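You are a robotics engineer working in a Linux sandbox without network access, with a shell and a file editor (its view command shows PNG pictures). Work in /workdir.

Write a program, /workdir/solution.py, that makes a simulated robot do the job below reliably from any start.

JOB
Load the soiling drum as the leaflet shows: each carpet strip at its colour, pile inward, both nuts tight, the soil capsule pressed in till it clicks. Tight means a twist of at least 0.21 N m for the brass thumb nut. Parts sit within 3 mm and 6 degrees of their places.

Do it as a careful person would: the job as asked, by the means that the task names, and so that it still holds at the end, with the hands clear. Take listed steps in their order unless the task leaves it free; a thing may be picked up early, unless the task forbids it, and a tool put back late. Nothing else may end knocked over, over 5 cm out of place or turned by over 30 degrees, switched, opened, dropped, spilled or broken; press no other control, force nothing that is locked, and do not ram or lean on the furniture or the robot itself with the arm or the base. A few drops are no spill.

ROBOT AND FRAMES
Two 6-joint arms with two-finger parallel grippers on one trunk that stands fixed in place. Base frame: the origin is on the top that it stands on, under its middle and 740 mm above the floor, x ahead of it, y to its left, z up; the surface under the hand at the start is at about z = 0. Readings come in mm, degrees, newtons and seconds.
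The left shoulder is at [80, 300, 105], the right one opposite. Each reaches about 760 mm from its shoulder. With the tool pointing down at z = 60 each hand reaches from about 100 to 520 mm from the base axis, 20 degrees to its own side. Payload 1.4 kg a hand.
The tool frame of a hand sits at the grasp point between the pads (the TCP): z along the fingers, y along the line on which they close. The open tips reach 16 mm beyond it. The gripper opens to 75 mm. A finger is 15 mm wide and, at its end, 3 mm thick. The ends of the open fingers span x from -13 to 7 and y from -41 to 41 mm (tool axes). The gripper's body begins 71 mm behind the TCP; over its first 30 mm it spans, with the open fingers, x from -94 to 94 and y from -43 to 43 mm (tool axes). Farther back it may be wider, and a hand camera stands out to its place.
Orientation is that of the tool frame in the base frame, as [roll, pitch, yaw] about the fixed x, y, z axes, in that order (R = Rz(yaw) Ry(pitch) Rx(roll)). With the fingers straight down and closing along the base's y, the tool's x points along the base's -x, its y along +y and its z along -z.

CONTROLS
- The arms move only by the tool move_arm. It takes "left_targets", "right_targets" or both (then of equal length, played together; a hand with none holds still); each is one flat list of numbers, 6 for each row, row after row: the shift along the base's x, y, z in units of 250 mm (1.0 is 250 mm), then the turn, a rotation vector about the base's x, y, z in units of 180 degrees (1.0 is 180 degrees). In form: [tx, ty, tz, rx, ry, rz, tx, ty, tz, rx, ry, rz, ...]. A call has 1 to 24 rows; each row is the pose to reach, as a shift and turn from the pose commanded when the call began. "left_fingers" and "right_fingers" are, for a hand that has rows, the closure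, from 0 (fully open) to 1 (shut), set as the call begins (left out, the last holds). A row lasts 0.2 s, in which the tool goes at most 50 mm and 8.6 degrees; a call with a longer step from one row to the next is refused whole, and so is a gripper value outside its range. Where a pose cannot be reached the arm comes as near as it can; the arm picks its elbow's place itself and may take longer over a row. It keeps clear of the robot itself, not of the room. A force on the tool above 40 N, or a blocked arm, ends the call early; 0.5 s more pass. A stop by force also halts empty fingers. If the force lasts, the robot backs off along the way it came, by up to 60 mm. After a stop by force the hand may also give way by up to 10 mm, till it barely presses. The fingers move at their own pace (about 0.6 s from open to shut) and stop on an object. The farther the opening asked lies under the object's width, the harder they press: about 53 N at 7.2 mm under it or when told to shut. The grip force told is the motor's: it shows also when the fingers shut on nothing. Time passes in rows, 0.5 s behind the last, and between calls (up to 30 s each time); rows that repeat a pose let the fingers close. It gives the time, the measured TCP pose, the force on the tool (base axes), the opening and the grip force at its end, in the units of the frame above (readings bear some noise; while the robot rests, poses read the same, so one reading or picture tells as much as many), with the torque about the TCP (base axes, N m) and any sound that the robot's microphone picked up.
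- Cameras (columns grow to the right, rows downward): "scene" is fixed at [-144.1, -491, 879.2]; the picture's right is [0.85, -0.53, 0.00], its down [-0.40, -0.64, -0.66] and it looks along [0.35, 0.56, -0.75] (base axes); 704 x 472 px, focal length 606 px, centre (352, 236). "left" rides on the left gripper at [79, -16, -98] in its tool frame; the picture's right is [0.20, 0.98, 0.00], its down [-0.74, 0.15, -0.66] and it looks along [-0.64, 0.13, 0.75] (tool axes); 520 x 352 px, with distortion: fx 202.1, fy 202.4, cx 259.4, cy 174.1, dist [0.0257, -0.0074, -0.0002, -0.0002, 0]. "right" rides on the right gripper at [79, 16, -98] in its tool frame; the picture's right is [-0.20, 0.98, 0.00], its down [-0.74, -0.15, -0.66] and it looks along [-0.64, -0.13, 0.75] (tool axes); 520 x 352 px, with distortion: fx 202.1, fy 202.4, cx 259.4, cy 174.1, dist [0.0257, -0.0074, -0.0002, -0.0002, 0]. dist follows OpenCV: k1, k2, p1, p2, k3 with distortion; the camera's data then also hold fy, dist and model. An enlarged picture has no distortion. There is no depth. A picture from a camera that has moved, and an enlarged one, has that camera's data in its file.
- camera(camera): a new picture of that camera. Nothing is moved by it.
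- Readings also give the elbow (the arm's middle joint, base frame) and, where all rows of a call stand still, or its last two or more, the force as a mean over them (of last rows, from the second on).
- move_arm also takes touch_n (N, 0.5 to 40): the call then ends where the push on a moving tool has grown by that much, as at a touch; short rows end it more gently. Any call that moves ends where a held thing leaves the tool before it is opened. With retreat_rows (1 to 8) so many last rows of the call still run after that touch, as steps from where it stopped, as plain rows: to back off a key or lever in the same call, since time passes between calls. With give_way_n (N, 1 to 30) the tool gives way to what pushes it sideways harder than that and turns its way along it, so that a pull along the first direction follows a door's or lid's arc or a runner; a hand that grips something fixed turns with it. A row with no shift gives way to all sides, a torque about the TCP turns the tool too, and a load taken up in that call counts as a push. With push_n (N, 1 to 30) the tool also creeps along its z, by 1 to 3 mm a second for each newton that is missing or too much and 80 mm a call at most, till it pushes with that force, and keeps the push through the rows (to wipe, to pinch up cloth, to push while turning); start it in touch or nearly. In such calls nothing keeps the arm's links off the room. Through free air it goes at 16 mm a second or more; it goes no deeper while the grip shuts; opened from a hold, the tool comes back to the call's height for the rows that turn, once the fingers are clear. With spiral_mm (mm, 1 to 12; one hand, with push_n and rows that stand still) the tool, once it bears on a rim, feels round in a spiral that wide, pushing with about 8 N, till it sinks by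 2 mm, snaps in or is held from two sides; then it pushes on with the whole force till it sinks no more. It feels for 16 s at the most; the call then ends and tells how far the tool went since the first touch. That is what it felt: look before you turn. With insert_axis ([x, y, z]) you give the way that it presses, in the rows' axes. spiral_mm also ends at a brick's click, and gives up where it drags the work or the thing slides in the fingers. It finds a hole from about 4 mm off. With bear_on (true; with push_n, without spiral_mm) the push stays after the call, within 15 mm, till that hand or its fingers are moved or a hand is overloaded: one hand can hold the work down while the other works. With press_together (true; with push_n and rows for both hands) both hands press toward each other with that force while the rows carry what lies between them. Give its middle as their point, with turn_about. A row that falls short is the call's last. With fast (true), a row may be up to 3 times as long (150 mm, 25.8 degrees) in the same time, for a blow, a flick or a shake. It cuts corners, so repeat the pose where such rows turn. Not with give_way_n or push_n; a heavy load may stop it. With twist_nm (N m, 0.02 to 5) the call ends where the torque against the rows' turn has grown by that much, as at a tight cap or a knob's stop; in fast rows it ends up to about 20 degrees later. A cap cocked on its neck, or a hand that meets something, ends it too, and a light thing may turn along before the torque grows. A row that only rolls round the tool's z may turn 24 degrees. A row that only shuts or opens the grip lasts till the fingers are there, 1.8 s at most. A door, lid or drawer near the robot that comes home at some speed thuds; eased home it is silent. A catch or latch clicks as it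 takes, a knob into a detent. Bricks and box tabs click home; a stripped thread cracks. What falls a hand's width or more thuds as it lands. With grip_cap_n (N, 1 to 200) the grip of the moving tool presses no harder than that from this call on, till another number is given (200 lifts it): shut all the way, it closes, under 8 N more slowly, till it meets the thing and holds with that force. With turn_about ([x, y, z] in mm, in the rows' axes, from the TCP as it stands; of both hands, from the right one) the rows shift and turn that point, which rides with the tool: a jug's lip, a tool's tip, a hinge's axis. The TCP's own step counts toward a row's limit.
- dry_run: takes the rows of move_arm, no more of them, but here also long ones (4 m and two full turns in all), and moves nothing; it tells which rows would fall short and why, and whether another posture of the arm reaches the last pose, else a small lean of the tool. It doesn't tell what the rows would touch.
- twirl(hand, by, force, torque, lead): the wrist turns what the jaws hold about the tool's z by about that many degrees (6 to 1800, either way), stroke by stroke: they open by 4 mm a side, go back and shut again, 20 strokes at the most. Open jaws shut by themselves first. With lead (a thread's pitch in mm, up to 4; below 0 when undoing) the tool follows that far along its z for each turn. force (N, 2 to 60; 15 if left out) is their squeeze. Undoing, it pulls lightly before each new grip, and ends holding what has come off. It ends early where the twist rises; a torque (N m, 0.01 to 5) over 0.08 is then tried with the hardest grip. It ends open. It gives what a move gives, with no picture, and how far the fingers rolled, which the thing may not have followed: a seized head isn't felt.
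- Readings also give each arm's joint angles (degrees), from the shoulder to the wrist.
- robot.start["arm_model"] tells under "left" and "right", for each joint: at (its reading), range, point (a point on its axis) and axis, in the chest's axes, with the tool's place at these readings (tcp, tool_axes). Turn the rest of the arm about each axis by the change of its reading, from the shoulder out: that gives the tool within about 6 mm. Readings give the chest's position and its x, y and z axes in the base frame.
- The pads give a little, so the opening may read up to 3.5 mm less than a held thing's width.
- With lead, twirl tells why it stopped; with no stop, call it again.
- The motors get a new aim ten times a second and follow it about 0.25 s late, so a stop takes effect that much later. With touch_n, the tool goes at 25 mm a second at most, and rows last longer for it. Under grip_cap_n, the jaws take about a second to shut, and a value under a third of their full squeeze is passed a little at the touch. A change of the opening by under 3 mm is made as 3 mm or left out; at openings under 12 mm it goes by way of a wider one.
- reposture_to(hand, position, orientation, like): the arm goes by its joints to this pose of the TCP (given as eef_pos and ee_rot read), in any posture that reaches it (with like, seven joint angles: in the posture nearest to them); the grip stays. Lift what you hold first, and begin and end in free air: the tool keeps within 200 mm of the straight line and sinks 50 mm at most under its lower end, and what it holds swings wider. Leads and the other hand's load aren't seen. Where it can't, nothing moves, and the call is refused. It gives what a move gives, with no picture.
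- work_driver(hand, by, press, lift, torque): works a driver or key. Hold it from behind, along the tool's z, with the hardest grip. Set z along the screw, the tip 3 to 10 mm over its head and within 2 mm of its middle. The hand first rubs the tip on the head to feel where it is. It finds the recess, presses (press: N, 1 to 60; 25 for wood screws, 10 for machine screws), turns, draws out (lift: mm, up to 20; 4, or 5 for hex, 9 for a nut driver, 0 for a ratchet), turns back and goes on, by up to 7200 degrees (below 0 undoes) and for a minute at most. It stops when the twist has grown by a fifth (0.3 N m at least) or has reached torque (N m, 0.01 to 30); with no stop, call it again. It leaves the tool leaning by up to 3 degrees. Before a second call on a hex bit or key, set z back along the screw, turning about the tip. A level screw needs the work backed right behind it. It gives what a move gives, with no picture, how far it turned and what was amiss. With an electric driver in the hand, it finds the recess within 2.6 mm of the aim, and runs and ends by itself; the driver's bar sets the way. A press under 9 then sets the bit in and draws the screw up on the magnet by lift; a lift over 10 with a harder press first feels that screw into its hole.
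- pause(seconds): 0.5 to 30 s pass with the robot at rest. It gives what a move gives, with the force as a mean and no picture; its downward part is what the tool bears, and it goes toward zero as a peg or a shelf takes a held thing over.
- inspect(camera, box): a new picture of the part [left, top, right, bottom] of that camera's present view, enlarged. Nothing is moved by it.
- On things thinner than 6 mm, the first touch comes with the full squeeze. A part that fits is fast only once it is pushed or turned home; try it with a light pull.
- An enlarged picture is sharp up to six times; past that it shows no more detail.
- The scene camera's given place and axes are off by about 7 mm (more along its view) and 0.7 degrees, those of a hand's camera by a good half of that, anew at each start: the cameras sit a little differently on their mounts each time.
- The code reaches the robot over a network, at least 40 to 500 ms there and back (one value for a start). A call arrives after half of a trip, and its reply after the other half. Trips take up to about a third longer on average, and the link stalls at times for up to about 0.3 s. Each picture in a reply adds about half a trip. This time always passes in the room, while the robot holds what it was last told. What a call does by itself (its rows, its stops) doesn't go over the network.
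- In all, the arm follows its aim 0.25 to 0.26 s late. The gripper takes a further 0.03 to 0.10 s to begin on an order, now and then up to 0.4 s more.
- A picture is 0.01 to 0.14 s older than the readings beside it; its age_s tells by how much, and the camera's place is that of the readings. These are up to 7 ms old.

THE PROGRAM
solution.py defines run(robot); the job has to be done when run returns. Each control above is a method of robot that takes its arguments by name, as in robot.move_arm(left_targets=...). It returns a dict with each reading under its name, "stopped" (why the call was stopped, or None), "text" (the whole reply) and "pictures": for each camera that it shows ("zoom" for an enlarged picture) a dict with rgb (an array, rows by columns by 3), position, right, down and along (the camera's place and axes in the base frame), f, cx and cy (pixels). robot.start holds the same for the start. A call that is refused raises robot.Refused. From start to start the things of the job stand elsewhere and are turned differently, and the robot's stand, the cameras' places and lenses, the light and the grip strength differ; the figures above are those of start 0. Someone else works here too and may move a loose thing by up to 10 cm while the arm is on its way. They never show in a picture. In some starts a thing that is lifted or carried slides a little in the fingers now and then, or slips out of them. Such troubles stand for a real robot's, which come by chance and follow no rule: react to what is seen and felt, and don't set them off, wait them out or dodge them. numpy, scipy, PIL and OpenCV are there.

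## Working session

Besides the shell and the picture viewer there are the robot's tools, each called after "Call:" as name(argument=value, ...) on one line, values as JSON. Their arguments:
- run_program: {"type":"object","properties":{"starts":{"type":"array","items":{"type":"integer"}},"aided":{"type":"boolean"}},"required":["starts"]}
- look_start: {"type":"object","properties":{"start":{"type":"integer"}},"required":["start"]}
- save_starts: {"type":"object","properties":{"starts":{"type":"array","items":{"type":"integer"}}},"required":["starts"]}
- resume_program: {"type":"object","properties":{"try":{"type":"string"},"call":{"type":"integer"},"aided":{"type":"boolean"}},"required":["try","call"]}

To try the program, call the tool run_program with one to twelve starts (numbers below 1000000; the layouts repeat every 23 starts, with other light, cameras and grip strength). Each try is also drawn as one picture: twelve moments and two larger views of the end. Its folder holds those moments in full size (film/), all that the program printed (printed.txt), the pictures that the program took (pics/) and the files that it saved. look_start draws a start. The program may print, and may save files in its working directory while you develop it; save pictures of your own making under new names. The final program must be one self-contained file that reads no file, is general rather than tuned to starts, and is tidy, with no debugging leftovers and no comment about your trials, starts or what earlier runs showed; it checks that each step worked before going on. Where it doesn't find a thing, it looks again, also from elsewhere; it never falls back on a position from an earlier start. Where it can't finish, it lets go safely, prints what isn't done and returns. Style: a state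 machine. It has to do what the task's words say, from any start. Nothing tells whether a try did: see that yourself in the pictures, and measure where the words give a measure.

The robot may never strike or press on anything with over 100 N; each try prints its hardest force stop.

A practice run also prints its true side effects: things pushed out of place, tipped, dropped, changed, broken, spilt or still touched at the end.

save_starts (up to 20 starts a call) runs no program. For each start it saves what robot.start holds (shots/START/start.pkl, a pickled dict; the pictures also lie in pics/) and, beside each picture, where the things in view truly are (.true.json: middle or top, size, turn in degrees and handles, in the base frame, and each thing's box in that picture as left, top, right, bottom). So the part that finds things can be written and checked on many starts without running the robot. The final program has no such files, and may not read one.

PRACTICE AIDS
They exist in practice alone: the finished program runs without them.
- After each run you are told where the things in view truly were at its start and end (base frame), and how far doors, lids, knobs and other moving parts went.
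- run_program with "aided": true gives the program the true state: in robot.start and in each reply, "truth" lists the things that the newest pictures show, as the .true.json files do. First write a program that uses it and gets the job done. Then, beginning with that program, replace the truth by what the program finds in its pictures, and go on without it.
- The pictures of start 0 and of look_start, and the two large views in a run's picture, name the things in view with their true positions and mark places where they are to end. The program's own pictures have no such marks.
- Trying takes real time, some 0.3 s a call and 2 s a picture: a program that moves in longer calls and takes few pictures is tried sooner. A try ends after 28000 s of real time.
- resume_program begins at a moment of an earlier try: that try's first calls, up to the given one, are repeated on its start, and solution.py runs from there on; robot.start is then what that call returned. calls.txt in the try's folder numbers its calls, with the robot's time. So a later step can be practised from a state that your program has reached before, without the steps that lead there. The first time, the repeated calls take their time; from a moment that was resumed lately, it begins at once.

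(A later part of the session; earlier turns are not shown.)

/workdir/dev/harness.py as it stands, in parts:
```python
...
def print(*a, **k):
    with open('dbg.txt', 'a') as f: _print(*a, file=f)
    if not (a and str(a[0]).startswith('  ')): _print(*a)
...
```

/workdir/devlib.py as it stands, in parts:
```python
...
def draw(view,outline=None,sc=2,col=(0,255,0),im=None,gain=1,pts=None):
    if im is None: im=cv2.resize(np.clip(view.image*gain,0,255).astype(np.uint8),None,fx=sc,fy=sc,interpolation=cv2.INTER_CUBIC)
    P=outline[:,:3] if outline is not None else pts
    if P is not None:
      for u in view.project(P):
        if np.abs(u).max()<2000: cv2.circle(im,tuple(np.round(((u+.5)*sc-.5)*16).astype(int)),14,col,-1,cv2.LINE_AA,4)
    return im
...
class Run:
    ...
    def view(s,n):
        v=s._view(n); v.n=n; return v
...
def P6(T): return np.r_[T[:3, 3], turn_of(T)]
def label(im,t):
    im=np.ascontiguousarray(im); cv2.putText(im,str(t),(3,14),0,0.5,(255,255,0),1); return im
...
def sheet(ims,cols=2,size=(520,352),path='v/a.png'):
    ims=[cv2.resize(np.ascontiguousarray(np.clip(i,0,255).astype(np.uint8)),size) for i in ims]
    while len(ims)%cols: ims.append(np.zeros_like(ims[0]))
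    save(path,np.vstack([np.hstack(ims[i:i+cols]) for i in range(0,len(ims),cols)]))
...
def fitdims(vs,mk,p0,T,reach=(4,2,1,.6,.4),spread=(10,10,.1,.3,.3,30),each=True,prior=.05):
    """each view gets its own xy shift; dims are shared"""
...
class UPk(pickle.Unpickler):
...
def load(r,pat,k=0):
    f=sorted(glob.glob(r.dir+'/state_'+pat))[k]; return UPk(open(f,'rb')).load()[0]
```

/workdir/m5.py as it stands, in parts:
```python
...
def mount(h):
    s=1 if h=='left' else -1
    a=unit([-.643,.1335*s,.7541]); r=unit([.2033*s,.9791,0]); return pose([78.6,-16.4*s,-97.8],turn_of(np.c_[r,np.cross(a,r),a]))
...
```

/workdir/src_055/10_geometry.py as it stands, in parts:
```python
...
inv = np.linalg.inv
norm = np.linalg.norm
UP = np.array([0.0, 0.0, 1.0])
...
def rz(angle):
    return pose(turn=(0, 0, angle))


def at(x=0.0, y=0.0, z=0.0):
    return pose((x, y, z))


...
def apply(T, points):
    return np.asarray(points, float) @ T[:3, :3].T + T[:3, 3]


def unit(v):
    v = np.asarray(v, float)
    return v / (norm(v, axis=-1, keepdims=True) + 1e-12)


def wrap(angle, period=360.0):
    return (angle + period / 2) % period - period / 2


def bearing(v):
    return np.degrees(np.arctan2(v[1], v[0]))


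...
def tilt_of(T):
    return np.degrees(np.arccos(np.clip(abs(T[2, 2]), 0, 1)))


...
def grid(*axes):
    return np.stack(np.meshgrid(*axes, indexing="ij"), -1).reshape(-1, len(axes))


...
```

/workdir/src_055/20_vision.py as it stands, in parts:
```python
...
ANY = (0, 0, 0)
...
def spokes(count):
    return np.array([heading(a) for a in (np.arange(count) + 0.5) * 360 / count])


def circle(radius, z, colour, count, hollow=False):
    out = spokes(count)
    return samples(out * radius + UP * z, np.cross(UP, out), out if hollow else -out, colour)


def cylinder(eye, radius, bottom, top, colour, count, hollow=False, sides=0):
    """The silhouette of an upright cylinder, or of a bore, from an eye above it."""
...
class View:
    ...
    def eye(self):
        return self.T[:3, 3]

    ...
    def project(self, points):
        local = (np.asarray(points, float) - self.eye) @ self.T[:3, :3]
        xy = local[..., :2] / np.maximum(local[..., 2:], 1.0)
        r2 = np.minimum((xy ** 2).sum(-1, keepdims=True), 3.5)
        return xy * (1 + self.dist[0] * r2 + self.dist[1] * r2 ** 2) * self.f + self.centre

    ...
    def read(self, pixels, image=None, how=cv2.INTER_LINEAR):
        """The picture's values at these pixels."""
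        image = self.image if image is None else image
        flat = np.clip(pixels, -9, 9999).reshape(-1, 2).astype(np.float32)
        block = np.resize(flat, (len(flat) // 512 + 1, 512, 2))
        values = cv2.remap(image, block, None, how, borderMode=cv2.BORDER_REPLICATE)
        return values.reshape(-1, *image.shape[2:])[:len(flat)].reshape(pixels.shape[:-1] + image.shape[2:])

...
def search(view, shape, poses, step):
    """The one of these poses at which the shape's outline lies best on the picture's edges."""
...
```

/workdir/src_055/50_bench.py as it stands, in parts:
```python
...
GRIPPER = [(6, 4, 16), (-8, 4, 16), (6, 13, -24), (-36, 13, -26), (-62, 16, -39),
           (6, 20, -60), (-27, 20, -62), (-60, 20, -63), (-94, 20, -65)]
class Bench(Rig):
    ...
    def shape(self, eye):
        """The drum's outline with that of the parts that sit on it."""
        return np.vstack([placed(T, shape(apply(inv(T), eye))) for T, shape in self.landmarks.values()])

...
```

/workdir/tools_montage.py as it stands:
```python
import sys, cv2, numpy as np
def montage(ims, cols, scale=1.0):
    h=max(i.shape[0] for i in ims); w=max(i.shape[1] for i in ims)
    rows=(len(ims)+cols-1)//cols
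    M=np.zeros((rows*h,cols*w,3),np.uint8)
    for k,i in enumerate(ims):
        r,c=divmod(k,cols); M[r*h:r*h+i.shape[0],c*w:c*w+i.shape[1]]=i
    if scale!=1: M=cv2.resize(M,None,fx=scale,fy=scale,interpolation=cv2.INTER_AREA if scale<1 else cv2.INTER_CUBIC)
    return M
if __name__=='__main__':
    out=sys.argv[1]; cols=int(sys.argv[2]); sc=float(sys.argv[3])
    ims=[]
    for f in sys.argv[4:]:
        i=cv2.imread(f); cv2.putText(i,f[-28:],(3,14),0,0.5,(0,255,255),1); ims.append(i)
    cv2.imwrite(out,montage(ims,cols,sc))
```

```bash
cd /workdir; for d in runs/03[5-8]* runs/04[8]* runs/05[67]*; do [ -f $d/dbg.txt ] && grep -H "take thumb\|take tumbler\|take soil\|take lid\|take seal" $d/dbg.txt; done | python3 -c "
import sys,re
for l in sys.stdin:
    m=re.search(r'runs/(\S+)/dbg.*take (\D+\d?) ([\d.]+) \[(.*)\]',l)
    if not m: continue
    v=[float(x) for x in m[4].split()]
    if max(abs(v[0]),abs(v[1]))>2.5: print(m[1],m[2],m[3],v)
"; echo; for d in runs/03[5-8]* runs/04[8]* runs/05[67]*; do [ -f $d/dbg.txt ] && grep -H " grasp " $d/dbg.txt; done | python3 -c "
import sys,re,math
for l in sys.stdin:
    m=re.search(r'runs/(\S+)/dbg.*grasp (\w+) (\w+) \[(.*)\] (\S+) (\S+)',l)
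    if not m: continue
    v=[float(x) for x in m[4].split()]
    if math.hypot(v[0],v[1])<150: print(m[1],int(m[1].split('start')[1])%23,m[2],m[3],v,round(float(m[5])),round(float(m[6])))
"
```

```text
035_start121 seal ring 8.2 [2.51, 0.61, 2.52, 0.05, -0.35, -0.04]
037_start152 thumb nut 1 25.4 [-1.96, 10.56, -1.31, 2.44, 0.36, -0.14]
048_start313 thumb nut 1 25.6 [-1.05, 8.03, -1.78, 1.89, 0.31, -0.71]
057_start198 thumb nut 1 25.6 [-1.18, 8.22, -0.88, 1.35, -0.2, -0.12]

035_start116 1 left False [139.55, 27.71, 22.59] -78 8
035_start120 5 right True [94.51, 8.47, 22.46] -30 0
035_start121 6 left False [103.5, 47.09, 22.66] -24 8
035_start122 7 left False [104.63, -78.69, 22.09] -82 8
035_start122 7 left False [146.49, -14.47, 22.44] -73 8
035_start123 8 left False [112.45, -51.79, 22.54] -81 8
035_start124 9 left False [121.55, -69.63, 22.5] -83 8
035_start124 9 left False [138.55, -2.67, 22.67] -78 8
035_start130 15 left False [126.37, -29.37, 22.36] -83 8
035_start133 18 left False [101.8, 14.27, 22.86] -23 0
036_start137 22 left False [133.8, 28.52, 21.8] -74 8
036_start139 1 left False [139.94, 28.91, 22.66] -78 8
036_start141 3 left False [129.45, -57.05, 21.92] -77 8
036_start143 5 left False [91.08, 8.47, 21.74] -26 16
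036_start144 6 left False [105.61, 44.03, 22.01] -54 0
036_start145 7 left False [105.87, -75.25, 21.81] -82 8
036_start145 7 left False [145.8, -16.54, 21.85] -74 8
037_start146 8 left False [111.54, -53.22, 21.79] -81 8
037_start147 9 left False [122.05, -70.08, 21.81] -83 8
037_start147 9 left False [141.64, -4.45, 22.2] -77 8
037_start150 12 left False [93.61, -99.97, 21.61] -83 8
037_start151 13 left False [138.3, 34.22, 21.81] -75 8
037_start152 14 left False [91.32, 7.02, 21.52] -172 16
037_start153 15 left False [127.61, -25.78, 21.88] -83 8
037_start155 17 left False [82.16, -45.32, 22.19] 2 8
048_start156 18 left False [100.37, 12.16, 21.51] -23 0
048_start160 22 left False [136.76, 29.76, 22.26] -74 8
048_start164 3 left False [129.31, -57.29, 22.44] -77 8
048_start170 9 left False [139.45, -4.14, 21.57] -77 8
048_start170 9 left False [121.76, -70.52, 21.83] -83 8
048_start173 12 left False [92.89, -100.57, 21.81] -83 8
048_start18 18 left False [100.56, 13.32, 22.91] -23 0
048_start3 3 left False [129.48, -56.19, 21.7] -77 8
048_start313 14 left False [90.83, 7.48, 21.45] -172 16
056_start187 3 left False [128.56, -56.95, 21.81] -77 8
056_start189 5 right True [92.6, 8.69, 21.98] -15 0
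056_start190 6 left False [104.16, 47.42, 22.82] -54 8
056_start191 7 left False [104.24, -73.28, 21.65] -82 8
056_start191 7 left False [145.28, -16.13, 22.02] -74 8
056_start192 8 left False [113.61, -53.5, 22.04] -81 8
056_start193 9 left False [138.32, -2.76, 21.86] -78 8
056_start193 9 left False [120.89, -69.63, 21.67] -83 8
056_start193 9 left False [120.64, -69.65, 21.65] -113 8
056_start196 12 left False [93.07, -99.35, 21.68] -82 8
056_start197 13 left False [138.36, 35.09, 22.08] -75 8
057_start198 14 left False [91.53, 7.27, 21.14] -172 16
057_start198 14 left False [127.92, 39.61, 21.62] -74 8
057_start198 14 left False [125.55, 39.63, 21.48] -74 8
057_start198 14 left False [126.77, 39.45, 21.59] -44 8
057_start198 14 left False [122.21, 32.12, 21.52] -75 8
057_start198 14 left False [128.15, 39.72, 21.62] -104 8
057_start198 14 left False [128.02, 38.27, 21.57] -74 0
057_start198 14 left False [126.3, 38.35, 21.68] -44 0
057_start199 15 left False [125.49, -27.59, 22.01] -83 8
057_start200 16 right False [120.43, 63.62, 15.84] 103 8
057_start201 17 left False [81.83, -45.65, 22.23] 2 8
057_start202 18 left False [100.82, 12.32, 21.81] -23 0
057_start206 22 left False [134.65, 29.87, 21.97] -74 8
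057_start208 1 left False [140.38, 28.92, 22.66] -78 8
```

```bash
cd /workdir; rm -f v/a.png; python3 - <<'E'
from devlib import *
r=Run('057_start198')
job=load(r,'0565_pick*'); b=job.bench
F=b.drum@inv(at(295,110))   # true -> mine
out=[]
for n in r.meta:
    if n<20: continue
    try: v=r.view(n)
    except Exception: continue
    u=v.project(apply(F,np.array([[0,0,0.],[0,0,110]])))
    z=apply(inv(v.T),apply(F,np.array([[0,0,0.],[0,0,110]])))[:,2]
    if (z>0).all() and (u>10).all() and (u<v.size-10).all(): out.append((n,np.round(apply(inv(F),v.eye)).tolist()))
print(out)
E
```

```text
[(588, [59.0, 223.0, 261.0]), (600, [60.0, 219.0, 259.0]), (713, [61.0, 222.0, 257.0]), (725, [60.0, 222.0, 258.0]), (733, [74.0, 249.0, 243.0]), (769, [26.0, -220.0, 256.0]), (775, [41.0, -243.0, 230.0]), (790, [58.0, 222.0, 258.0]), (802, [59.0, 218.0, 259.0]), (814, [58.0, 221.0, 257.0]), (821, [75.0, 249.0, 241.0]), (862, [29.0, -218.0, 256.0]), (904, [72.0, 250.0, 239.0])]
```

```bash
cd /workdir; rm -f v/a.png; python3 - <<'E'
from devlib import *
r=Run('057_start198')
job=load(r,'0565_pick*'); b=job.bench
F=b.drum@inv(at(295,110))   # true -> mine
ims=[]
for n in (588,733,769,775):
    v=r.view(n)
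    pts=apply(F,np.vstack([spokes(60)*R+UP*z for R,z in ((45,0),(45,45),(22,100),(22,140))]))
    im=draw(v,pts=pts,gain=1.6,sc=4)
    c=v.project(apply(F,np.array([[0,0,70.]])))[0]*4
    x,y=int(np.clip(c[0]-390,0,im.shape[1]-780)),int(np.clip(c[1]-264,0,im.shape[0]-528))
    ims.append(label(im[y:y+528,x:x+780],n))
sheet(ims,2,(780,528))
E
```

```text
(no output)
```

View /workdir/v/a.png

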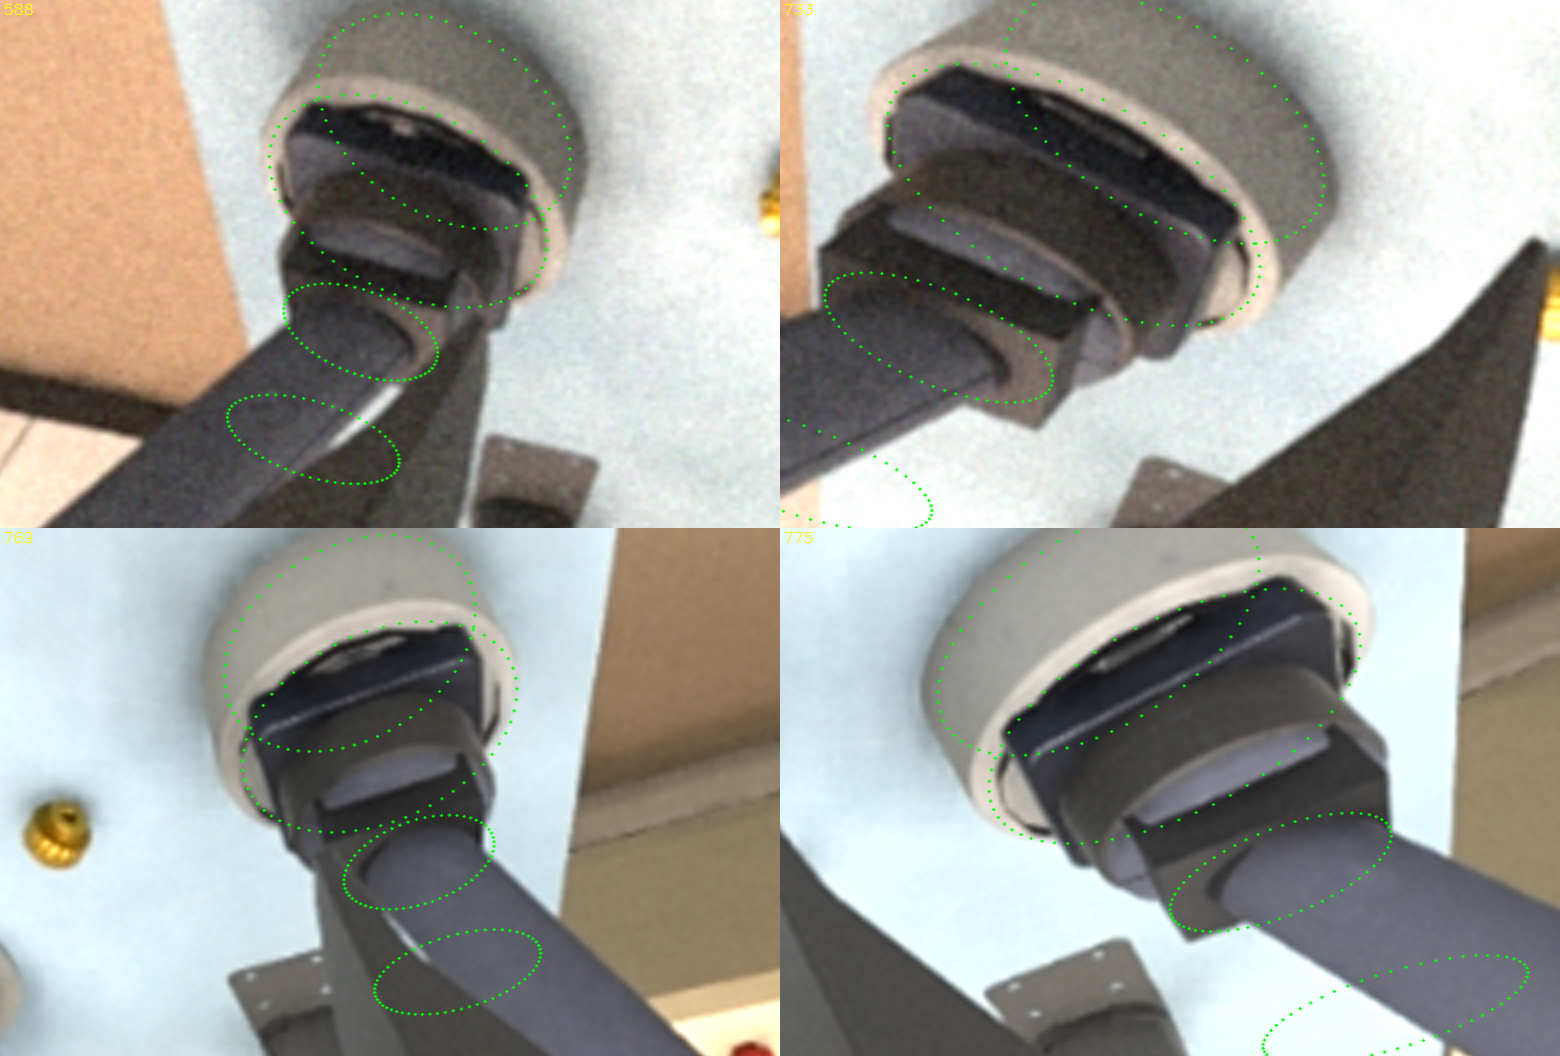

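```bash
cd /workdir; python3 - <<'E'
from devlib import *
A=[]
for d in sorted(glob.glob('runs/05[67]_*'))+sorted(glob.glob('runs/048_*')):
    try:
        f=sorted(glob.glob(d+'/state_*_find*'))[0]
        job=UPk(open(f,'rb')).load()[0]
    except Exception as e: print(d,e); continue
    b=job.bench
    F=b.drum@inv(at(295,110)); 
    if abs(wrap(bearing(b.drum[:3,0])))>90: F=b.drum@rz(180)@inv(at(295,110))
    o=F[:2,3]
    row=np.r_[o,bearing(F[:3,0]),(b.left.foot-b.left.root)[:2]-o,(b.right.foot-b.right.root)[:2]-o, apply(inv(F),b.left.foot)[:2],apply(inv(F),b.right.foot)[:2]]
    A.append(row); print(d[5:],row)
A=np.array(A); print(A.mean(0)); print(A.std(0))
m=(A[:,3:5]+A[:,5:7])/2; print(m.mean(0),m.std(0))
E
```

```text
056_start186 [  -7.3    -1.99   -2.13   15.24    1.4    -0.5    -2.85   63.88  303.98   70.62 -300.43]
056_start187 [  10.04  -39.91    5.35  -12.91    4.7     8.89    8.04   75.18  298.99   41.29 -297.1 ]
056_start188 [ -19.27   -1.03   -1.68    6.85   -4.14    1.52   -1.36   58.02  297.79   70.24 -299.33]
056_start189 [   0.11   -7.72   -0.66    9.79    1.18    2.95   -1.81   66.3   301.87   66.45 -301.16]
056_start190 [  -0.81    3.2    -2.63   16.82   -0.9     0.85   -5.15   63.02  302.41   74.78 -301.94]
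056_start191 [  -8.89    7.76   -1.3     1.89   -1.66  -10.25   -3.88   55.    299.57   56.54 -302.77]
056_start192 [  -1.88   -3.88    0.38   -1.29    1.61   -2.12   -1.47   60.52  301.22   55.67 -301.85]
056_start193 [  -0.32  -29.48    0.13   17.32    2.37   15.96   -1.72   78.02  302.19   75.27 -301.89]
056_start194 [  14.6   -32.49    3.73   -2.68    5.93    9.37    8.18   77.03  301.66   50.13 -295.61]
056_start195 [   5.96   18.92   -0.81   -2.66    1.5    -6.17   -7.03   53.28  302.18   58.36 -306.33]
056_start196 [   2.64    9.2     2.12  -22.39    0.27   -3.32    1.5    48.7   298.87   45.62 -300.19]
056_start197 [  -8.5    12.5    -3.13   12.66   -0.99   -9.81   -8.68   56.24  302.62   66.94 -305.39]
057_start198 [  -1.29    4.69    0.94  -10.25    0.75  -24.79    5.29   54.67  299.79   30.39 -295.35]
057_start199 [  -2.15   -2.5    -3.08   25.76    0.31    5.06   -1.32   69.3   304.47   80.95 -297.4 ]
057_start200 [   0.75  -22.1     0.49   10.88    3.81  -18.01    3.68   73.38  303.19   39.35 -296.67]
057_start201 [  -3.04    3.2    -1.95   11.55    1.12   -2.94   -4.82   61.08  303.47   67.18 -302.61]
057_start202 [   8.57  -22.94    2.05   -0.81    5.25   -0.73    3.75   70.17  302.93   48.74 -298.19]
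057_start203 [   7.1     2.97    3.59  -26.11    2.24    9.39    3.71   52.84  299.42   50.79 -300.16]
057_start204 [  -8.74   -0.89   -2.36   15.8    -1.5   -13.05   -1.86   63.55  301.27   59.44 -299.77]
057_start205 [   0.26   -8.13   -0.15    6.35    3.93   -4.03   -0.47   65.64  304.01   56.87 -300.42]
057_start206 [   9.49   -2.61    2.57  -13.06    3.27   10.6     1.58   60.47  300.76   57.17 -301.38]
057_start207 [   2.41   -9.71    1.79   -7.69    3.14   21.21    0.54   61.86  301.25   71.89 -301.96]
057_start208 [   1.63   -8.09   -1.51   17.63    2.56   -5.1    -0.32   69.75  304.5    62.87 -298.77]
057_start209 [  -7.34   -1.22   -2.25   15.14   -0.13   -0.64   -1.44   63.34  302.48   71.12 -298.98]
048_start156 [   9.03  -23.67    2.28   -1.38    5.98   -4.75    5.8    70.62  303.42   43.43 -296.16]
048_start160 [  10.2    -3.12    2.53  -13.43    2.79   13.57    0.07   59.8   300.34   60.14 -302.98]
048_start164 [  10.76  -41.84    5.55  -15.89    5.24   10.67    6.85   73.33  299.45   41.86 -298.7 ]
048_start165 [ -18.82   -1.     -1.64    6.19   -3.89    2.     -1.05   57.61  297.78   70.47 -299.26]
048_start170 [  -0.03  -29.81    0.19   15.94    0.95    8.65    0.08   76.91  300.71   67.68 -300.14]
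048_start171 [  15.49  -33.51    4.01   -4.38    5.99   12.99    6.14   76.68  301.26   52.04 -298.33]
048_start172 [   5.98   18.74   -0.9    -2.24    2.85   -5.44   -7.09   53.11  303.62   59.47 -306.3 ]
048_start173 [   1.4    10.25    1.72  -18.13    4.25   -3.94   -0.76   51.07  302.86   47.12 -302.31]
048_start18 [   8.65  -24.18    2.29   -0.71    7.28   -1.05    3.26   71.42  304.67   46.95 -298.85]
048_start3 [  10.87  -40.85    5.62  -14.52    6.68    9.49   10.83   75.38  300.75   40.96 -294.59]
048_start303 [ -19.43   -1.64   -1.85    8.87   -5.06   -0.61   -1.21   59.13  297.     68.86 -299.15]
048_start313 [  -1.47    4.84    1.12   -9.14    1.35  -22.85    3.62   56.71  300.21   31.37 -297.14]
[   0.74   -8.28    0.57    0.97    1.96    0.09    0.52   63.97  301.47   57.19 -299.99]
[ 8.81 16.8   2.49 12.9   3.   10.21  4.49  8.38  2.   12.79  2.83]
[0.53 1.24] [7.61 3.37]
```

```bash
cd /workdir; cat > v/mast1.py <<'E'
from devlib import *
def true_clear(b,arm,T,opening):
    F=b.drum@inv(at(295,110))
    if abs(wrap(bearing(b.drum[:3,0])))>90: F=b.drum@rz(180)@inv(at(295,110))
    out=[]
    for pts in ([(x, way * (o / 2 + thick*k), z) for way in (-1, 1) for x, thick, z in GRIPPER for o in (opening,25) for k in (0,1)], grid((-30, 0, 30), (-25, 0, 25), (-71,)), arm.mount[:3, 3] + grid((-14, 14), (-14, 14), (-14, 14))):
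        p=apply(inv(F)@T,np.array(pts,float))
        out.append(min(np.maximum(norm(p[:,:2],axis=1)-R,p[:,2]-top).min() for R,top in ((52,57),(38,78),(34,108),(20,400))))
    return np.round(out)
for name in ['035_start120','036_start143','056_start189','037_start152','048_start313','057_start198','037_start155','057_start201','035_start133','048_start156','057_start202','035_start121','036_start144','056_start190','056_start191','056_start192','056_start196']:
    r=Run(name)
    for f in sorted(glob.glob(r.dir+'/state_*_pick*')+glob.glob(r.dir+'/state_*_draw_out*')):
        try: job=UPk(open(f,'rb')).load()[0]
        except Exception as e: print(name,'unpickle',e); break
        p=job.part
        if not isinstance(p,Nut) or norm(p.lying[:2,3])>140: continue
        n0=int(os.path.basename(f).split('_')[1])
        T=p.lying@p.grasp; s=p.arm.side
        fs=[]
        for e in r.log:
            if e[0]=='call' and n0<e[1]<n0+40 and e[2]=='move_arm' and s+'_targets' in e[3]:
                fs.append(norm(e[4][s+'_wrist_force']))
                if len(fs)>11: break
        print(name,s,np.round(T[:2,3]),round(bearing(-T[:3,0])),round(tilt_of(T)),true_clear(job.bench,p.arm,T,46),np.round(fs))
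E
python3 -c "exec(open('v/mast1.py').read())"
```

```text
035_start120 right [95.  8.] -30 0 [21. 19. 32.] [1. 1. 0. 0. 1. 0. 1. 1. 1. 2. 1. 2.]
036_start143 left [91.  8.] -26 16 [15.  4. -5.] [2. 2. 2. 1. 1. 1. 1. 2. 1. 1. 1. 0.]
056_start189 right [93.  9.] -15 0 [27. 19.  9.] [1. 2. 1. 1. 1. 2. 0. 1. 3. 1. 1. 3.]
037_start152 left [91.  7.] -172 16 [ -0.  41. 129.] [ 1.  1.  1.  2.  1.  1.  1.  3. 12.  1.  1.  3.]
048_start313 left [91.  7.] -172 16 [ -0.  41. 117.] [1. 1. 1. 3. 2. 0. 2. 9. 1. 0. 2. 1.]
057_start198 left [92.  7.] -172 16 [  0.  41. 128.] [ 1.  1.  1.  0.  0.  1.  1.  0.  3. 11.  1.  1.]
057_start198 left [128.  40.] -74 8 [39. 57. 81.] [2. 0. 3. 1. 1. 1. 1. 6. 1. 5. 0. 1.]
057_start198 left [126.  40.] -74 8 [38. 55. 80.] [1. 2. 2. 1. 2. 1. 2. 1. 1. 1. 1. 2.]
057_start198 left [127.  39.] -44 8 [37. 41. 38.] [1. 1. 1. 1. 2. 2. 1. 1. 1. 1. 1. 1.]
057_start198 left [122.  32.] -75 8 [32. 50. 74.] [1. 1. 2. 1. 0. 1. 2. 2. 1. 2. 0. 2.]
057_start198 left [128.  40.] -104 8 [ 27.  51. 119.] [2. 1. 2. 0. 2. 1. 2. 2. 1. 0. 3. 1.]
057_start198 left [128.  38.] -74 0 [39. 57. 75.] [2. 1. 0. 3. 1. 2. 0. 3. 1. 1. 1. 1.]
057_start198 left [126.  38.] -44 0 [42. 44. 46.] [2. 1. 1. 2. 1.]
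037_start155 left [ 82. -45.] 2 8 [23. 12. 15.] [3. 1. 1. 1. 1. 0. 1. 1. 1. 1. 1. 2.]
057_start201 left [ 82. -46.] 2 8 [23. 13. 21.] [2. 2. 1. 1. 1. 1. 1. 1. 0. 1. 2. 1.]
035_start133 left [102.  14.] -23 0 [20. 22.  5.] [1. 1. 1. 1. 1. 2. 2. 1. 1. 2. 2. 2.]
048_start156 left [100.  12.] -23 0 [20. 21.  5.] [1. 1. 1. 0. 1. 1. 1. 1. 1. 1. 1. 0.]
057_start202 left [101.  12.] -23 0 [21. 22.  5.] [0. 1. 1. 2. 1. 1. 1. 1. 1. 1. 3. 1.]
035_start121 left [104.  47.] -24 8 [24. 30. 21.] [2. 1. 1. 1. 1. 1. 2. 1. 1. 2. 2. 1.]
036_start144 left [106.  44.] -54 0 [25. 36. 50.] [1. 1. 1. 2. 1. 2. 2. 2. 1. 2. 2. 1.]
056_start190 left [104.  47.] -54 8 [24. 35. 44.] [1. 1. 0. 1. 1. 1. 2. 0. 4. 2. 1. 2.]
056_start191 left [104. -73.] -82 8 [48. 43. 37.] [2. 1. 1. 1. 0. 1. 1. 2. 2. 6. 1. 1.]
056_start192 left [114. -54.] -81 8 [30. 34. 35.] [1. 1. 4. 2. 1. 1. 2. 1. 1. 2. 2. 1.]
056_start196 left [ 93. -99.] -82 8 [58. 42. 14.] [3. 1. 1. 1. 1. 1. 2. 5. 1. 2. 1. 2.]
```

```bash
cd /workdir; cat src/20_vision.py; grep -n "def nut_shape" -A14 src/30_things.py; grep -n "^[A-Z_, ]* = " src/30_things.py
```

```text
# ---------------------------------------------------------------- pictures and outlines
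# An outline is an array of edge samples in a thing's own frame. Each row holds a point, the
# edge's direction, a direction to its inner side, and the colour that grows toward that side.

ANY = (0, 0, 0)
RED = (1, -1, 0)
YELLOW = (0.5, 0.5, -1)
WARM = (1, 0, -1)
TAN = (0.15, 0, -0.85)
GREEN = (-1, 1, 0)
BLUE = (-0.8, -0.2, 0.4)
DARK = (-0.33, -0.33, -0.33)
PALE = (0.33, 0.33, 0.33)
GLARE = 245


def samples(points, along, inward, colour):
    return np.hstack(np.broadcast_arrays(*[np.atleast_2d(np.asarray(a, float))
                                           for a in (points, along, inward, colour)]))


def placed(T, outline):
    R = T[:3, :3].T
    return samples(apply(T, outline[:, :3]), outline[:, 3:6] @ R, outline[:, 6:9] @ R, outline[:, 9:])


def line(a, b, inward, colour, count):
    a, b = np.array(a, float), np.array(b, float)
    return samples(np.linspace(a, b, count), unit(b - a), inward, colour)


def spokes(count):
    return np.array([heading(a) for a in (np.arange(count) + 0.5) * 360 / count])


def circle(radius, z, colour, count, hollow=False):
    out = spokes(count)
    return samples(out * radius + UP * z, np.cross(UP, out), out if hollow else -out, colour)


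def cylinder(eye, radius, bottom, top, colour, count, hollow=False, sides=0):
    """The silhouette of an upright cylinder, or of a bore, from an eye above it."""
    out = spokes(count)
    facing = (out @ eye > radius) != hollow
    rim = circle(radius, top, colour, count, hollow)
    rim[facing, 2] = bottom
    parts = [rim]
    if sides and norm(eye[:2]) > 2 * radius:
        for way in (-1, 1):
            n = heading(bearing(eye) + way * np.degrees(np.arccos(radius / norm(eye[:2]))))
            parts.append(line(n * radius + UP * (bottom + 2), n * radius + UP * (top - 2), -n, colour, sides))
    return np.vstack(parts)


def ball(eye, middle, radius, colour, count):
    ray = unit(eye - middle)
    a = unit(np.cross(ray, (0.1, 1, 0)))
    out = spokes(count)[:, :2] @ np.array([a, np.cross(ray, a)])
    sine = radius / norm(eye - middle)
    return samples(middle + radius * (out * np.sqrt(1 - sine ** 2) + ray * sine), np.cross(ray, out), -out, colour)


class View:
    """A picture with the pose of its camera."""

    def __init__(self, picture, T=None):
        self.image = picture["rgb"].astype(np.float32)
        self.size = np.array(self.image.shape[1::-1])
        self.f = np.array([picture["f"], picture.get("fy", picture["f"])])
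        self.centre = np.array([picture["cx"], picture["cy"]]) - 0.5
        self.dist = np.array(picture.get("dist", np.zeros(5)), float)
        if T is None:
            axes = np.array([picture["right"], picture["down"], picture["along"]]).T
            T = pose(picture["position"], turn_of(axes))
        self.T = T

    @property
    def eye(self):
        return self.T[:3, 3]

    def tints(self, shade=0.0):
        """The same view with only this share of its light and shade."""
        view = copy.copy(self)
        smooth = cv2.GaussianBlur(self.image, (0, 0), 0.8)
        view.image = shade * self.image + (1 - shade) * 300 * smooth / (smooth.sum(-1, keepdims=True) + 30)
        return view

    def project(self, points):
        local = (np.asarray(points, float) - self.eye) @ self.T[:3, :3]
        xy = local[..., :2] / np.maximum(local[..., 2:], 1.0)
        r2 = np.minimum((xy ** 2).sum(-1, keepdims=True), 3.5)
        return xy * (1 + self.dist[0] * r2 + self.dist[1] * r2 ** 2) * self.f + self.centre

    def rays(self, pixels):
        xy = (np.atleast_2d(pixels) - self.centre) / self.f
        r2 = (xy ** 2).sum(-1, keepdims=True)
        xy = xy / (1 + self.dist[0] * r2 + self.dist[1] * r2 ** 2)
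        return np.c_[xy, np.ones(len(xy))] @ self.T[:3, :3].T

    def on_level(self, pixels, z):
        """Where the rays through these pixels meet the height z."""
        rays = self.rays(pixels)
        return self.eye + rays * ((z - self.eye[2]) / np.minimum(rays[:, 2], -1e-3))[:, None]

    def scale(self, point):
        """Pixels to the millimetre at this point."""
        return self.f[0] / max((np.asarray(point) - self.eye) @ self.T[:3, 2], 1.0)

    def inside(self, pixels, margin=3):
        return ((pixels >= margin) & (pixels <= self.size - 1 - margin)).all(-1)

    def read(self, pixels, image=None, how=cv2.INTER_LINEAR):
        """The picture's values at these pixels."""
        image = self.image if image is None else image
        flat = np.clip(pixels, -9, 9999).reshape(-1, 2).astype(np.float32)
        block = np.resize(flat, (len(flat) // 512 + 1, 512, 2))
        values = cv2.remap(image, block, None, how, borderMode=cv2.BORDER_REPLICATE)
        return values.reshape(-1, *image.shape[2:])[:len(flat)].reshape(pixels.shape[:-1] + image.shape[2:])

    def normals(self, outline):
        """Pixels and inward picture normals of an outline in world axes."""
        pixels = self.project(outline[:, :3])
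        along = unit(self.project(outline[:, :3] + 0.1 * outline[:, 3:6]) - pixels)
        normal = along[:, ::-1] * (1, -1)
        inward = self.project(outline[:, :3] + 0.1 * outline[:, 6:9]) - pixels
        return pixels, normal * np.where((normal * inward).sum(1) < 0, -1, 1)[:, None]

    def edges(self, outline, reach, contrast):
        """The best edge within reach pixels of each sample: seen, found, its pixel, its normal."""
        pixels, normal = self.normals(outline)
        steps = span(reach + 1.5, 0.5)
        across = pixels[:, None] + normal[:, None] * steps[None, :, None]
        along = (normal[:, ::-1] * (1, -1))[:, None]
        profile = np.mean([self.read(across + along * k, how=cv2.INTER_CUBIC) for k in (-1.5, -0.5, 0.5, 1.5)], 0)
        rise = strength(profile[:, 4:] - profile[:, :-4], outline[:, None, 9:])
        steps = steps[2:-2]
        peak = (rise[:, 1:-1] >= rise[:, :-2]) & (rise[:, 1:-1] >= rise[:, 2:]) & (rise[:, 1:-1] > contrast)
        merit = np.where(peak, np.sqrt(np.abs(rise[:, 1:-1])) / (1 + (steps[1:-1] / reach) ** 2), 0)
        best = merit.argmax(1) + 1
        before, top, after = (rise[np.arange(len(best)), best + k] for k in (-1, 0, 1))
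        offset = steps[best] + 0.25 * (before - after) / np.minimum(before - 2 * top + after, -1e-6)
        seen = self.inside(pixels) & (profile.min((1, 2)) < GLARE)
        return seen, seen & peak.any(1), pixels + normal * offset[:, None], normal


def strength(change, colour):
    return np.where(colour.any(-1), (change * colour).sum(-1), norm(change, axis=-1) * 0.6)


def search(view, shape, poses, step):
    """The one of these poses at which the shape's outline lies best on the picture's edges."""
    poses = np.array(poses)
    middle = poses[len(poses) // 2]
    outline = shape(apply(inv(middle), view.eye))
    blur = max(0.8, 0.5 * step * view.scale(middle[:3, 3]))
    smooth = cv2.GaussianBlur(view.image, (0, 0), blur)
    slope_x = cv2.Sobel(smooth, cv2.CV_32F, 1, 0, scale=blur * 2.5 / 8)
    slope_y = cv2.Sobel(smooth, cv2.CV_32F, 0, 1, scale=blur * 2.5 / 8)
    scores = []
    for batch in np.array_split(poses, len(poses) // 500 + 1):
        def pixels_of(points):
            return view.project(points @ batch[:, :3, :3].transpose(0, 2, 1) + batch[:, None, :3, 3])
        pixels = pixels_of(outline[:, :3])
        normal = unit(pixels_of(outline[:, :3] + outline[:, 3:6]) - pixels)[..., ::-1] * (1, -1)
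        inward = pixels_of(outline[:, :3] + 0.1 * outline[:, 6:9]) - pixels
        normal *= np.sign((normal * inward).sum(-1, keepdims=True))
        change = view.read(pixels, slope_x) * normal[..., :1] + view.read(pixels, slope_y) * normal[..., 1:]
        scores.append((np.tanh(strength(change, outline[:, 9:]) / 30) * view.inside(pixels)).mean(1))
    return poses[np.concatenate(scores).argmax()]


def around(T, step, x=0, y=0, z=0, yaws=(0,), rolls=(0,), pitches=(0,)):
    """Poses on a grid round T, in its own axes."""
    steps = grid(span(x, step), span(y, step), span(z, step), rolls, pitches, yaws)
    poses = np.tile(np.eye(4), (len(steps), 1, 1))
    poses[:, :3, :3] = Rotation.from_euler("xyz", steps[:, 3:], degrees=True).as_matrix()
    poses[:, :3, 3] = steps[:, :3]
    return T @ poses


class Fit:
    """A pose fitted to the edges in one or more pictures, held to a guess by its spread."""

    def __init__(self, sights, guess, spread, reaches=(2.0, 1.0, 0.5), start=None, contrast=8):
        self.T = guess if start is None else start
        firmness = 1 / np.array(spread, float) ** 2
        for reach in reaches:
            matches = [self._match(view, shape, reach, contrast) for view, shape in sights]
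            for _ in range(4):
                rows, errors, widths = (np.concatenate(a) for a in zip(*[self._errors(*m[1:]) for m in matches]))
                weights = 1 / (1 + (errors / widths) ** 2) ** 2
                off = inv(guess) @ self.T
                information = (rows.T * weights) @ rows + np.diag(firmness)
                pull = (rows.T * weights) @ errors + firmness * np.r_[off[:3, 3], turn_of(off)]
                step = -np.linalg.solve(information, pull)
                self.T = self.T @ pose(step[:3], step[3:])
        self.hits = int((np.abs(errors) < 1.5 * widths).sum())
        self.share = self.hits / max(sum(m[0] for m in matches), 1)

    def _match(self, view, shape, reach, contrast):
        outline = shape(apply(inv(self.T), view.eye))
        reach = max(1.5, reach * view.scale(apply(self.T, outline[:, :3].mean(0))))
        seen, found, pixels, normals = view.edges(placed(self.T, outline), reach, contrast)
        return seen.sum(), view, outline[found, :3], pixels[found], normals[found], 0.2 + reach / 4

    def _errors(self, view, points, pixels, normals, width):
        def error(shift):
            return ((view.project(apply(self.T, points + shift)) - pixels) * normals).sum(1)
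        errors = error(0)
        slope = np.stack([(error(0.01 * axis) - errors) / 0.01 for axis in np.eye(3)], 1)
        return np.c_[slope, np.radians(np.cross(points, slope))], errors, np.full(len(errors), width)
203:def nut_shape(eye):
204-    knurl = cylinder(eye, NUT_R, KNURL_Z, NUT_HEIGHT - 0.2, YELLOW, 60)
205-    return np.vstack([knurl, circle(3.3, NUT_HEIGHT - 0.9, ANY, 16), circle(4.2, NUT_HEIGHT, ANY, 16)])
206-
207-
208-def head_shape(eye):
209-    """The capsule's green head. The origin is the middle of its top."""
210-    return cylinder(eye, HEAD_R, 1.4 - HEAD_HEIGHT, -0.8, GREEN, 48, sides=3)
211-
212-
213-def capsule_shape(eye):
214-    shank = cylinder(eye, SHANK_R, 1.5 - CAPSULE_LENGTH, -HEAD_HEIGHT, ANY, 24, sides=10)
215-    return np.vstack([head_shape(eye), shank[shank[:, 2] < -32]])
216-
217-
3:FLANGE_Z, FLANGE_R, MARK_R = 78.0, 98.0, 85.6
4:FLOOR_Z, SLOT_R, GUIDE_Z, COLLAR_R, COLLAR_Z = 6.0, 55.3, 77.0, 65.7, 81.5
5:STUD_R, STUD_TOP = 86.5, 122.0
6:STRIP_LENGTH, RACK_Z, DIVIDER_Z = 86.0, 91.0, 27.5
7:TUMBLER_Z, CORE_R, BALL_R = 19.3, 16.0, 9.1
8:BALLS = np.array([UP * TUMBLER_Z + 14.5 * heading(60 * k) + UP * 10.25 * (-1) ** k for k in range(6)])
9:RING_INNER, RING_OUTER, RING_HEIGHT = 69.5, 79.0, 16.0
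10:LID_R, LID_TOP, KNOB_R, KNOB_TOP = 97.8, 8.5, 18.0, 33.2
11:LID_Z = FLANGE_Z + RING_HEIGHT
12:NUT_R, KNURL_Z, NUT_HEIGHT = 14.0, 7.8, 20.0
13:HEAD_R, HEAD_HEIGHT, SHANK_R, CAPSULE_LENGTH, HOLDER_Z = 13.15, 20.0, 8.9, 60.0, 64.0
14:RACK = {colour: [at(x, y, RACK_Z) for x in (46, 0, -46)] for colour, y in (("cream", 90), ("red", 0))}
45:DRUM_OUTLINE = drum_outline()
149:RACK_OUTLINE = rack_outline()
183:HOLE_OUTLINE = np.vstack([circle(6.2, LID_TOP, ANY, 20), circle(3.9, LID_TOP, ANY, 12)])
220:HUES = {"red": (-22, 11), "orange": (8, 29), "yellow": (29, 68), "green": (85, 170)}
```

```bash
cd /workdir; sed -n 1,108p src/10_geometry.py; cat dev/dropstrip.py; cat dev/all.py
```

```text
"""Loads the soiling drum in the leaflet's order: strips, tumbler, seal ring, lid, nuts, capsule.

The hand cameras find each thing by fitting its outline to the picture. The drum serves as the mark
that corrects the arms' readings. The class Job at the end is the state machine.
"""
import contextlib
import copy
import re

import cv2
import numpy as np
from scipy.optimize import least_squares
from scipy.spatial.transform import Rotation

# Lengths are in mm, angles in degrees, poses are 4 x 4 matrices.
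# The world frame is the base frame, pinned to the drum once that has been found.

inv = np.linalg.inv
norm = np.linalg.norm
UP = np.array([0.0, 0.0, 1.0])


class Trouble(Exception):
    """A step did not work as planned."""


class OutOfReach(Trouble):
    """An arm cannot get to a pose."""


# ---------------------------------------------------------------- geometry

def pose(shift=(0, 0, 0), turn=(0, 0, 0)):
    """The pose with this origin and this rotation vector."""
    T = np.eye(4)
    T[:3, :3] = cv2.Rodrigues(np.radians(np.asarray(turn, float)))[0]
    T[:3, 3] = shift
    return T


def ry(angle):
    return pose(turn=(0, angle, 0))


def rz(angle):
    return pose(turn=(0, 0, angle))


def at(x=0.0, y=0.0, z=0.0):
    return pose((x, y, z))


def turn_of(R):
    return Rotation.from_matrix(R[:3, :3]).as_rotvec(degrees=True)


def gap(A, B):
    """Shift and turn, in world axes, that take pose A to pose B."""
    return np.r_[B[:3, 3] - A[:3, 3], turn_of(B[:3, :3] @ A[:3, :3].T)]


def nudged(T, step):
    """T shifted, and turned about its own origin, in world axes."""
    out = pose(turn=step[3:]) @ T
    out[:3, 3] = T[:3, 3] + step[:3]
    return out


def apply(T, points):
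    return np.asarray(points, float) @ T[:3, :3].T + T[:3, 3]


def unit(v):
    v = np.asarray(v, float)
    return v / (norm(v, axis=-1, keepdims=True) + 1e-12)


def wrap(angle, period=360.0):
    return (angle + period / 2) % period - period / 2


def bearing(v):
    return np.degrees(np.arctan2(v[1], v[0]))


def heading(angle):
    return np.array([np.cos(np.radians(angle)), np.sin(np.radians(angle)), 0.0])


def tilt_of(T):
    return np.degrees(np.arccos(np.clip(abs(T[2, 2]), 0, 1)))


def upright(T):
    """T with its z axis set straight up."""
    return pose(T[:3, 3]) @ rz(bearing(T[:3, 0]))


def grid(*axes):
    return np.stack(np.meshgrid(*axes, indexing="ij"), -1).reshape(-1, len(axes))


def span(half, step):
    n = int(np.ceil(half / step))
    return np.arange(-n, n + 1) * float(step)


FINGERS_DOWN = ry(180)
def tell(tag):
    dbg(tag,[(t['name'][:5],np.round(t['centre']).tolist(),round(t['yaw']),round(t['tilt'])) for t in _D.get('truth',[]) if 'strip' in t['name'] and (abs(t['centre'][2]-48.5)>1.5 or t['tilt']>4)])
def main(job):
    import random
    rnd=random.Random(int(abs(job.bench.reply['left_eef_pos'][2]*100+job.bench.reply['right_eef_pos'][2]*1000)))
    todo=set() if RESUME else {'cream strip %d'%rnd.randint(1,3),'red strip %d'%rnd.randint(1,3)}
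    if RESUME and not isinstance(job.bench.rack,dict):
        b=job.bench; rack=b.rack; b.rack={}; job.falls=0
        for colour, places in RACK.items():
            places = sorted(rack @ places, key=lambda T: -norm(T[:3, 3] - b.left.foot))
            b.rack.update({(colour, index): T for index, T in enumerate(places)})
        b.standing={(p.colour,p.index):b.rack[p.colour,p.index] for p in job.parts[1:] if isinstance(p,Strip)}
        job.state='find'
    lost=False
    while job.state!='end':
        if job.state=='place' and job.part.name in todo:
            p=job.part; arm=p.arm; todo.remove(p.name); b=job.bench
            if rnd.random()<0.6:
                h=rnd.uniform(0,50); share=-h
                arm.lift(h); arm.load_width=0
                arm.glide(arm.raised(arm.tool,arm.tool[2,3]+40),20,left_fingers=0.7)
            else:
                arm.rise(185); arm.travel(arm.raised(arm.tool,p.carry_z))
                q=arm.joints_for(p.over(STUD_TOP+10),0.0); share=rnd.uniform(0,0.45)
                path=list(np.linspace(arm.q,q,31)[1:]); k=int(share*30)
                if k: arm.follow(path[:k])
                arm.load_width=0
                arm.follow(path[k:k+6],left_fingers=0.7)
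            arm.grip(0)
            print('DROP',p.name,round(share,2))
            job.note('dropped'); job.state='recover'; lost=True
        if job.state=='stop' and job.parts and isinstance(job.part,(Strip,FallenStrip)) and todo:
            name=job.part.name; print('GIVEN UP',name)
            if job.part.in_hand(): job.part.put_back()
            job.parts=[p for p in job.parts if p.name!=name]; job.failures=0; job.state='find'
        if job.state=='secure' and isinstance(job.part,Strip) and not todo:
            print('DONE',job.part.name); job.parts=[]; job.state='stop'
        if job.parts and isinstance(job.part,Tumbler): job.parts=[]; job.state='stop'
        job.step()
        if job.parts and isinstance(job.part,FallenStrip): tell('TRUTH')
def main(job):
    while job.state != "end":
        job.step()
```

```bash
cd /workdir; rm -f v/a.png; cat > v/mast2.py <<'E'
from devlib import *
def mk(p):
    def shape(eye):
        rim = circle(p[0], p[1], ANY, 60)
        foot = cylinder(eye, p[0], 0, p[1], ANY, 60, sides=6)
        return np.vstack([foot[foot[:,2]<p[1]-1], rim[unit(eye[:2])@rim[:,:2].T > -15]])
    return shape
vs=[];Ts=[]
for name in ['057_start198']:
    r=Run(name)
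    job=load(r,'0565_pick*'); b=job.bench
    F=b.drum@inv(at(295,110))
    for n in (588,733,769,775): vs.append(r.view(n)); Ts.append(F)
ims=fitdims(vs,mk,(51,36),Ts,reach=(6,4,2,1.5,1),spread=(10,10,3,.3,.3,.1))
print(P6(F))
sheet(ims,2,(780,528))
E
python3 -c "exec(open('v/mast2.py').read())"
```

```text
Traceback (most recent call last):
  File "<string>", line 1, in <module>
    exec(open('v/mast2.py').read())
    ~~~~^^^^^^^^^^^^^^^^^^^^^^^^^^^
  File "<string>", line 14, in <module>
  File "/workdir/devlib.py", line 56, in fitdims
    q=least_squares(res,np.r_[p,np.zeros(2*len(vs))],loss='cauchy',f_scale=1).x; p=q[:n]; Ts=[Ts[i]@at(*q[n+2*i:n+2*i+2]) for i in range(len(vs))]
      ~~~~~~~~~~~~~^^^^^^^^^^^^^^^^^^^^^^^^^^^^^^^^^^^^^^^^^^^^^^^^^^^^^^^^^^
  File "/workdir/devlib.py", line 55, in res
    return np.concatenate([((v.project(apply(Ts[i]@at(*q[n+2*i:n+2*i+2]),mk(q[:n])(d[0])[d[2],:3]))-d[3][d[2]])*d[4][d[2]]).sum(1) for i,(v,d) in enumerate(zip(vs,D))]+[(q[:n]-p0)*prior])
                                                                         ~~~~~~~~~~~~~~~^^^^^^^^^
IndexError: boolean index did not match indexed array along axis 0; size of axis is 74 but size of corresponding boolean axis is 73
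```

View /workdir/v/a.png

```text
The path /workdir/v/a.png does not exist. Please provide a valid path.
```

```bash
cd /workdir; rm -f v/a.png; cat > v/mast2.py <<'E'
from devlib import *
def mk(p):
    def shape(eye):
        near = spokes(72) @ unit(eye * (1, 1, 0))
        return np.vstack([circle(p[0], 0, ANY, 72)[near > 0.2], circle(p[0], p[1], ANY, 72)[near > -0.3]])
    return shape
vs=[];Ts=[]
for name in ['057_start198']:
    r=Run(name)
    job=load(r,'0565_pick*'); b=job.bench
    F=b.drum@inv(at(295,110))
    for n in (588,733,769,775): vs.append(r.view(n)); Ts.append(F)
ims=fitdims(vs,mk,(51,36),Ts,reach=(6,4,2,1.5,1),spread=(10,10,3,.3,.3,.1))
print(P6(F))
sheet(ims,2,(780,528))
E
python3 -c "exec(open('v/mast2.py').read())"
```

```text
[49.6  44.42] [np.float64(0.89), np.float64(0.93), np.float64(0.84), np.float64(0.92)]
    [ 0.87  7.26  1.49 -0.03 -0.33  0.94]
    [-0.65  5.42  1.13 -0.11 -0.15  0.94]
    [ 2.36  2.   -1.05 -0.22 -0.19  0.94]
    [-1.57  2.77 -2.67 -0.17 -0.51  0.94]
[-1.29  4.69  0.    0.    0.    0.94]
```

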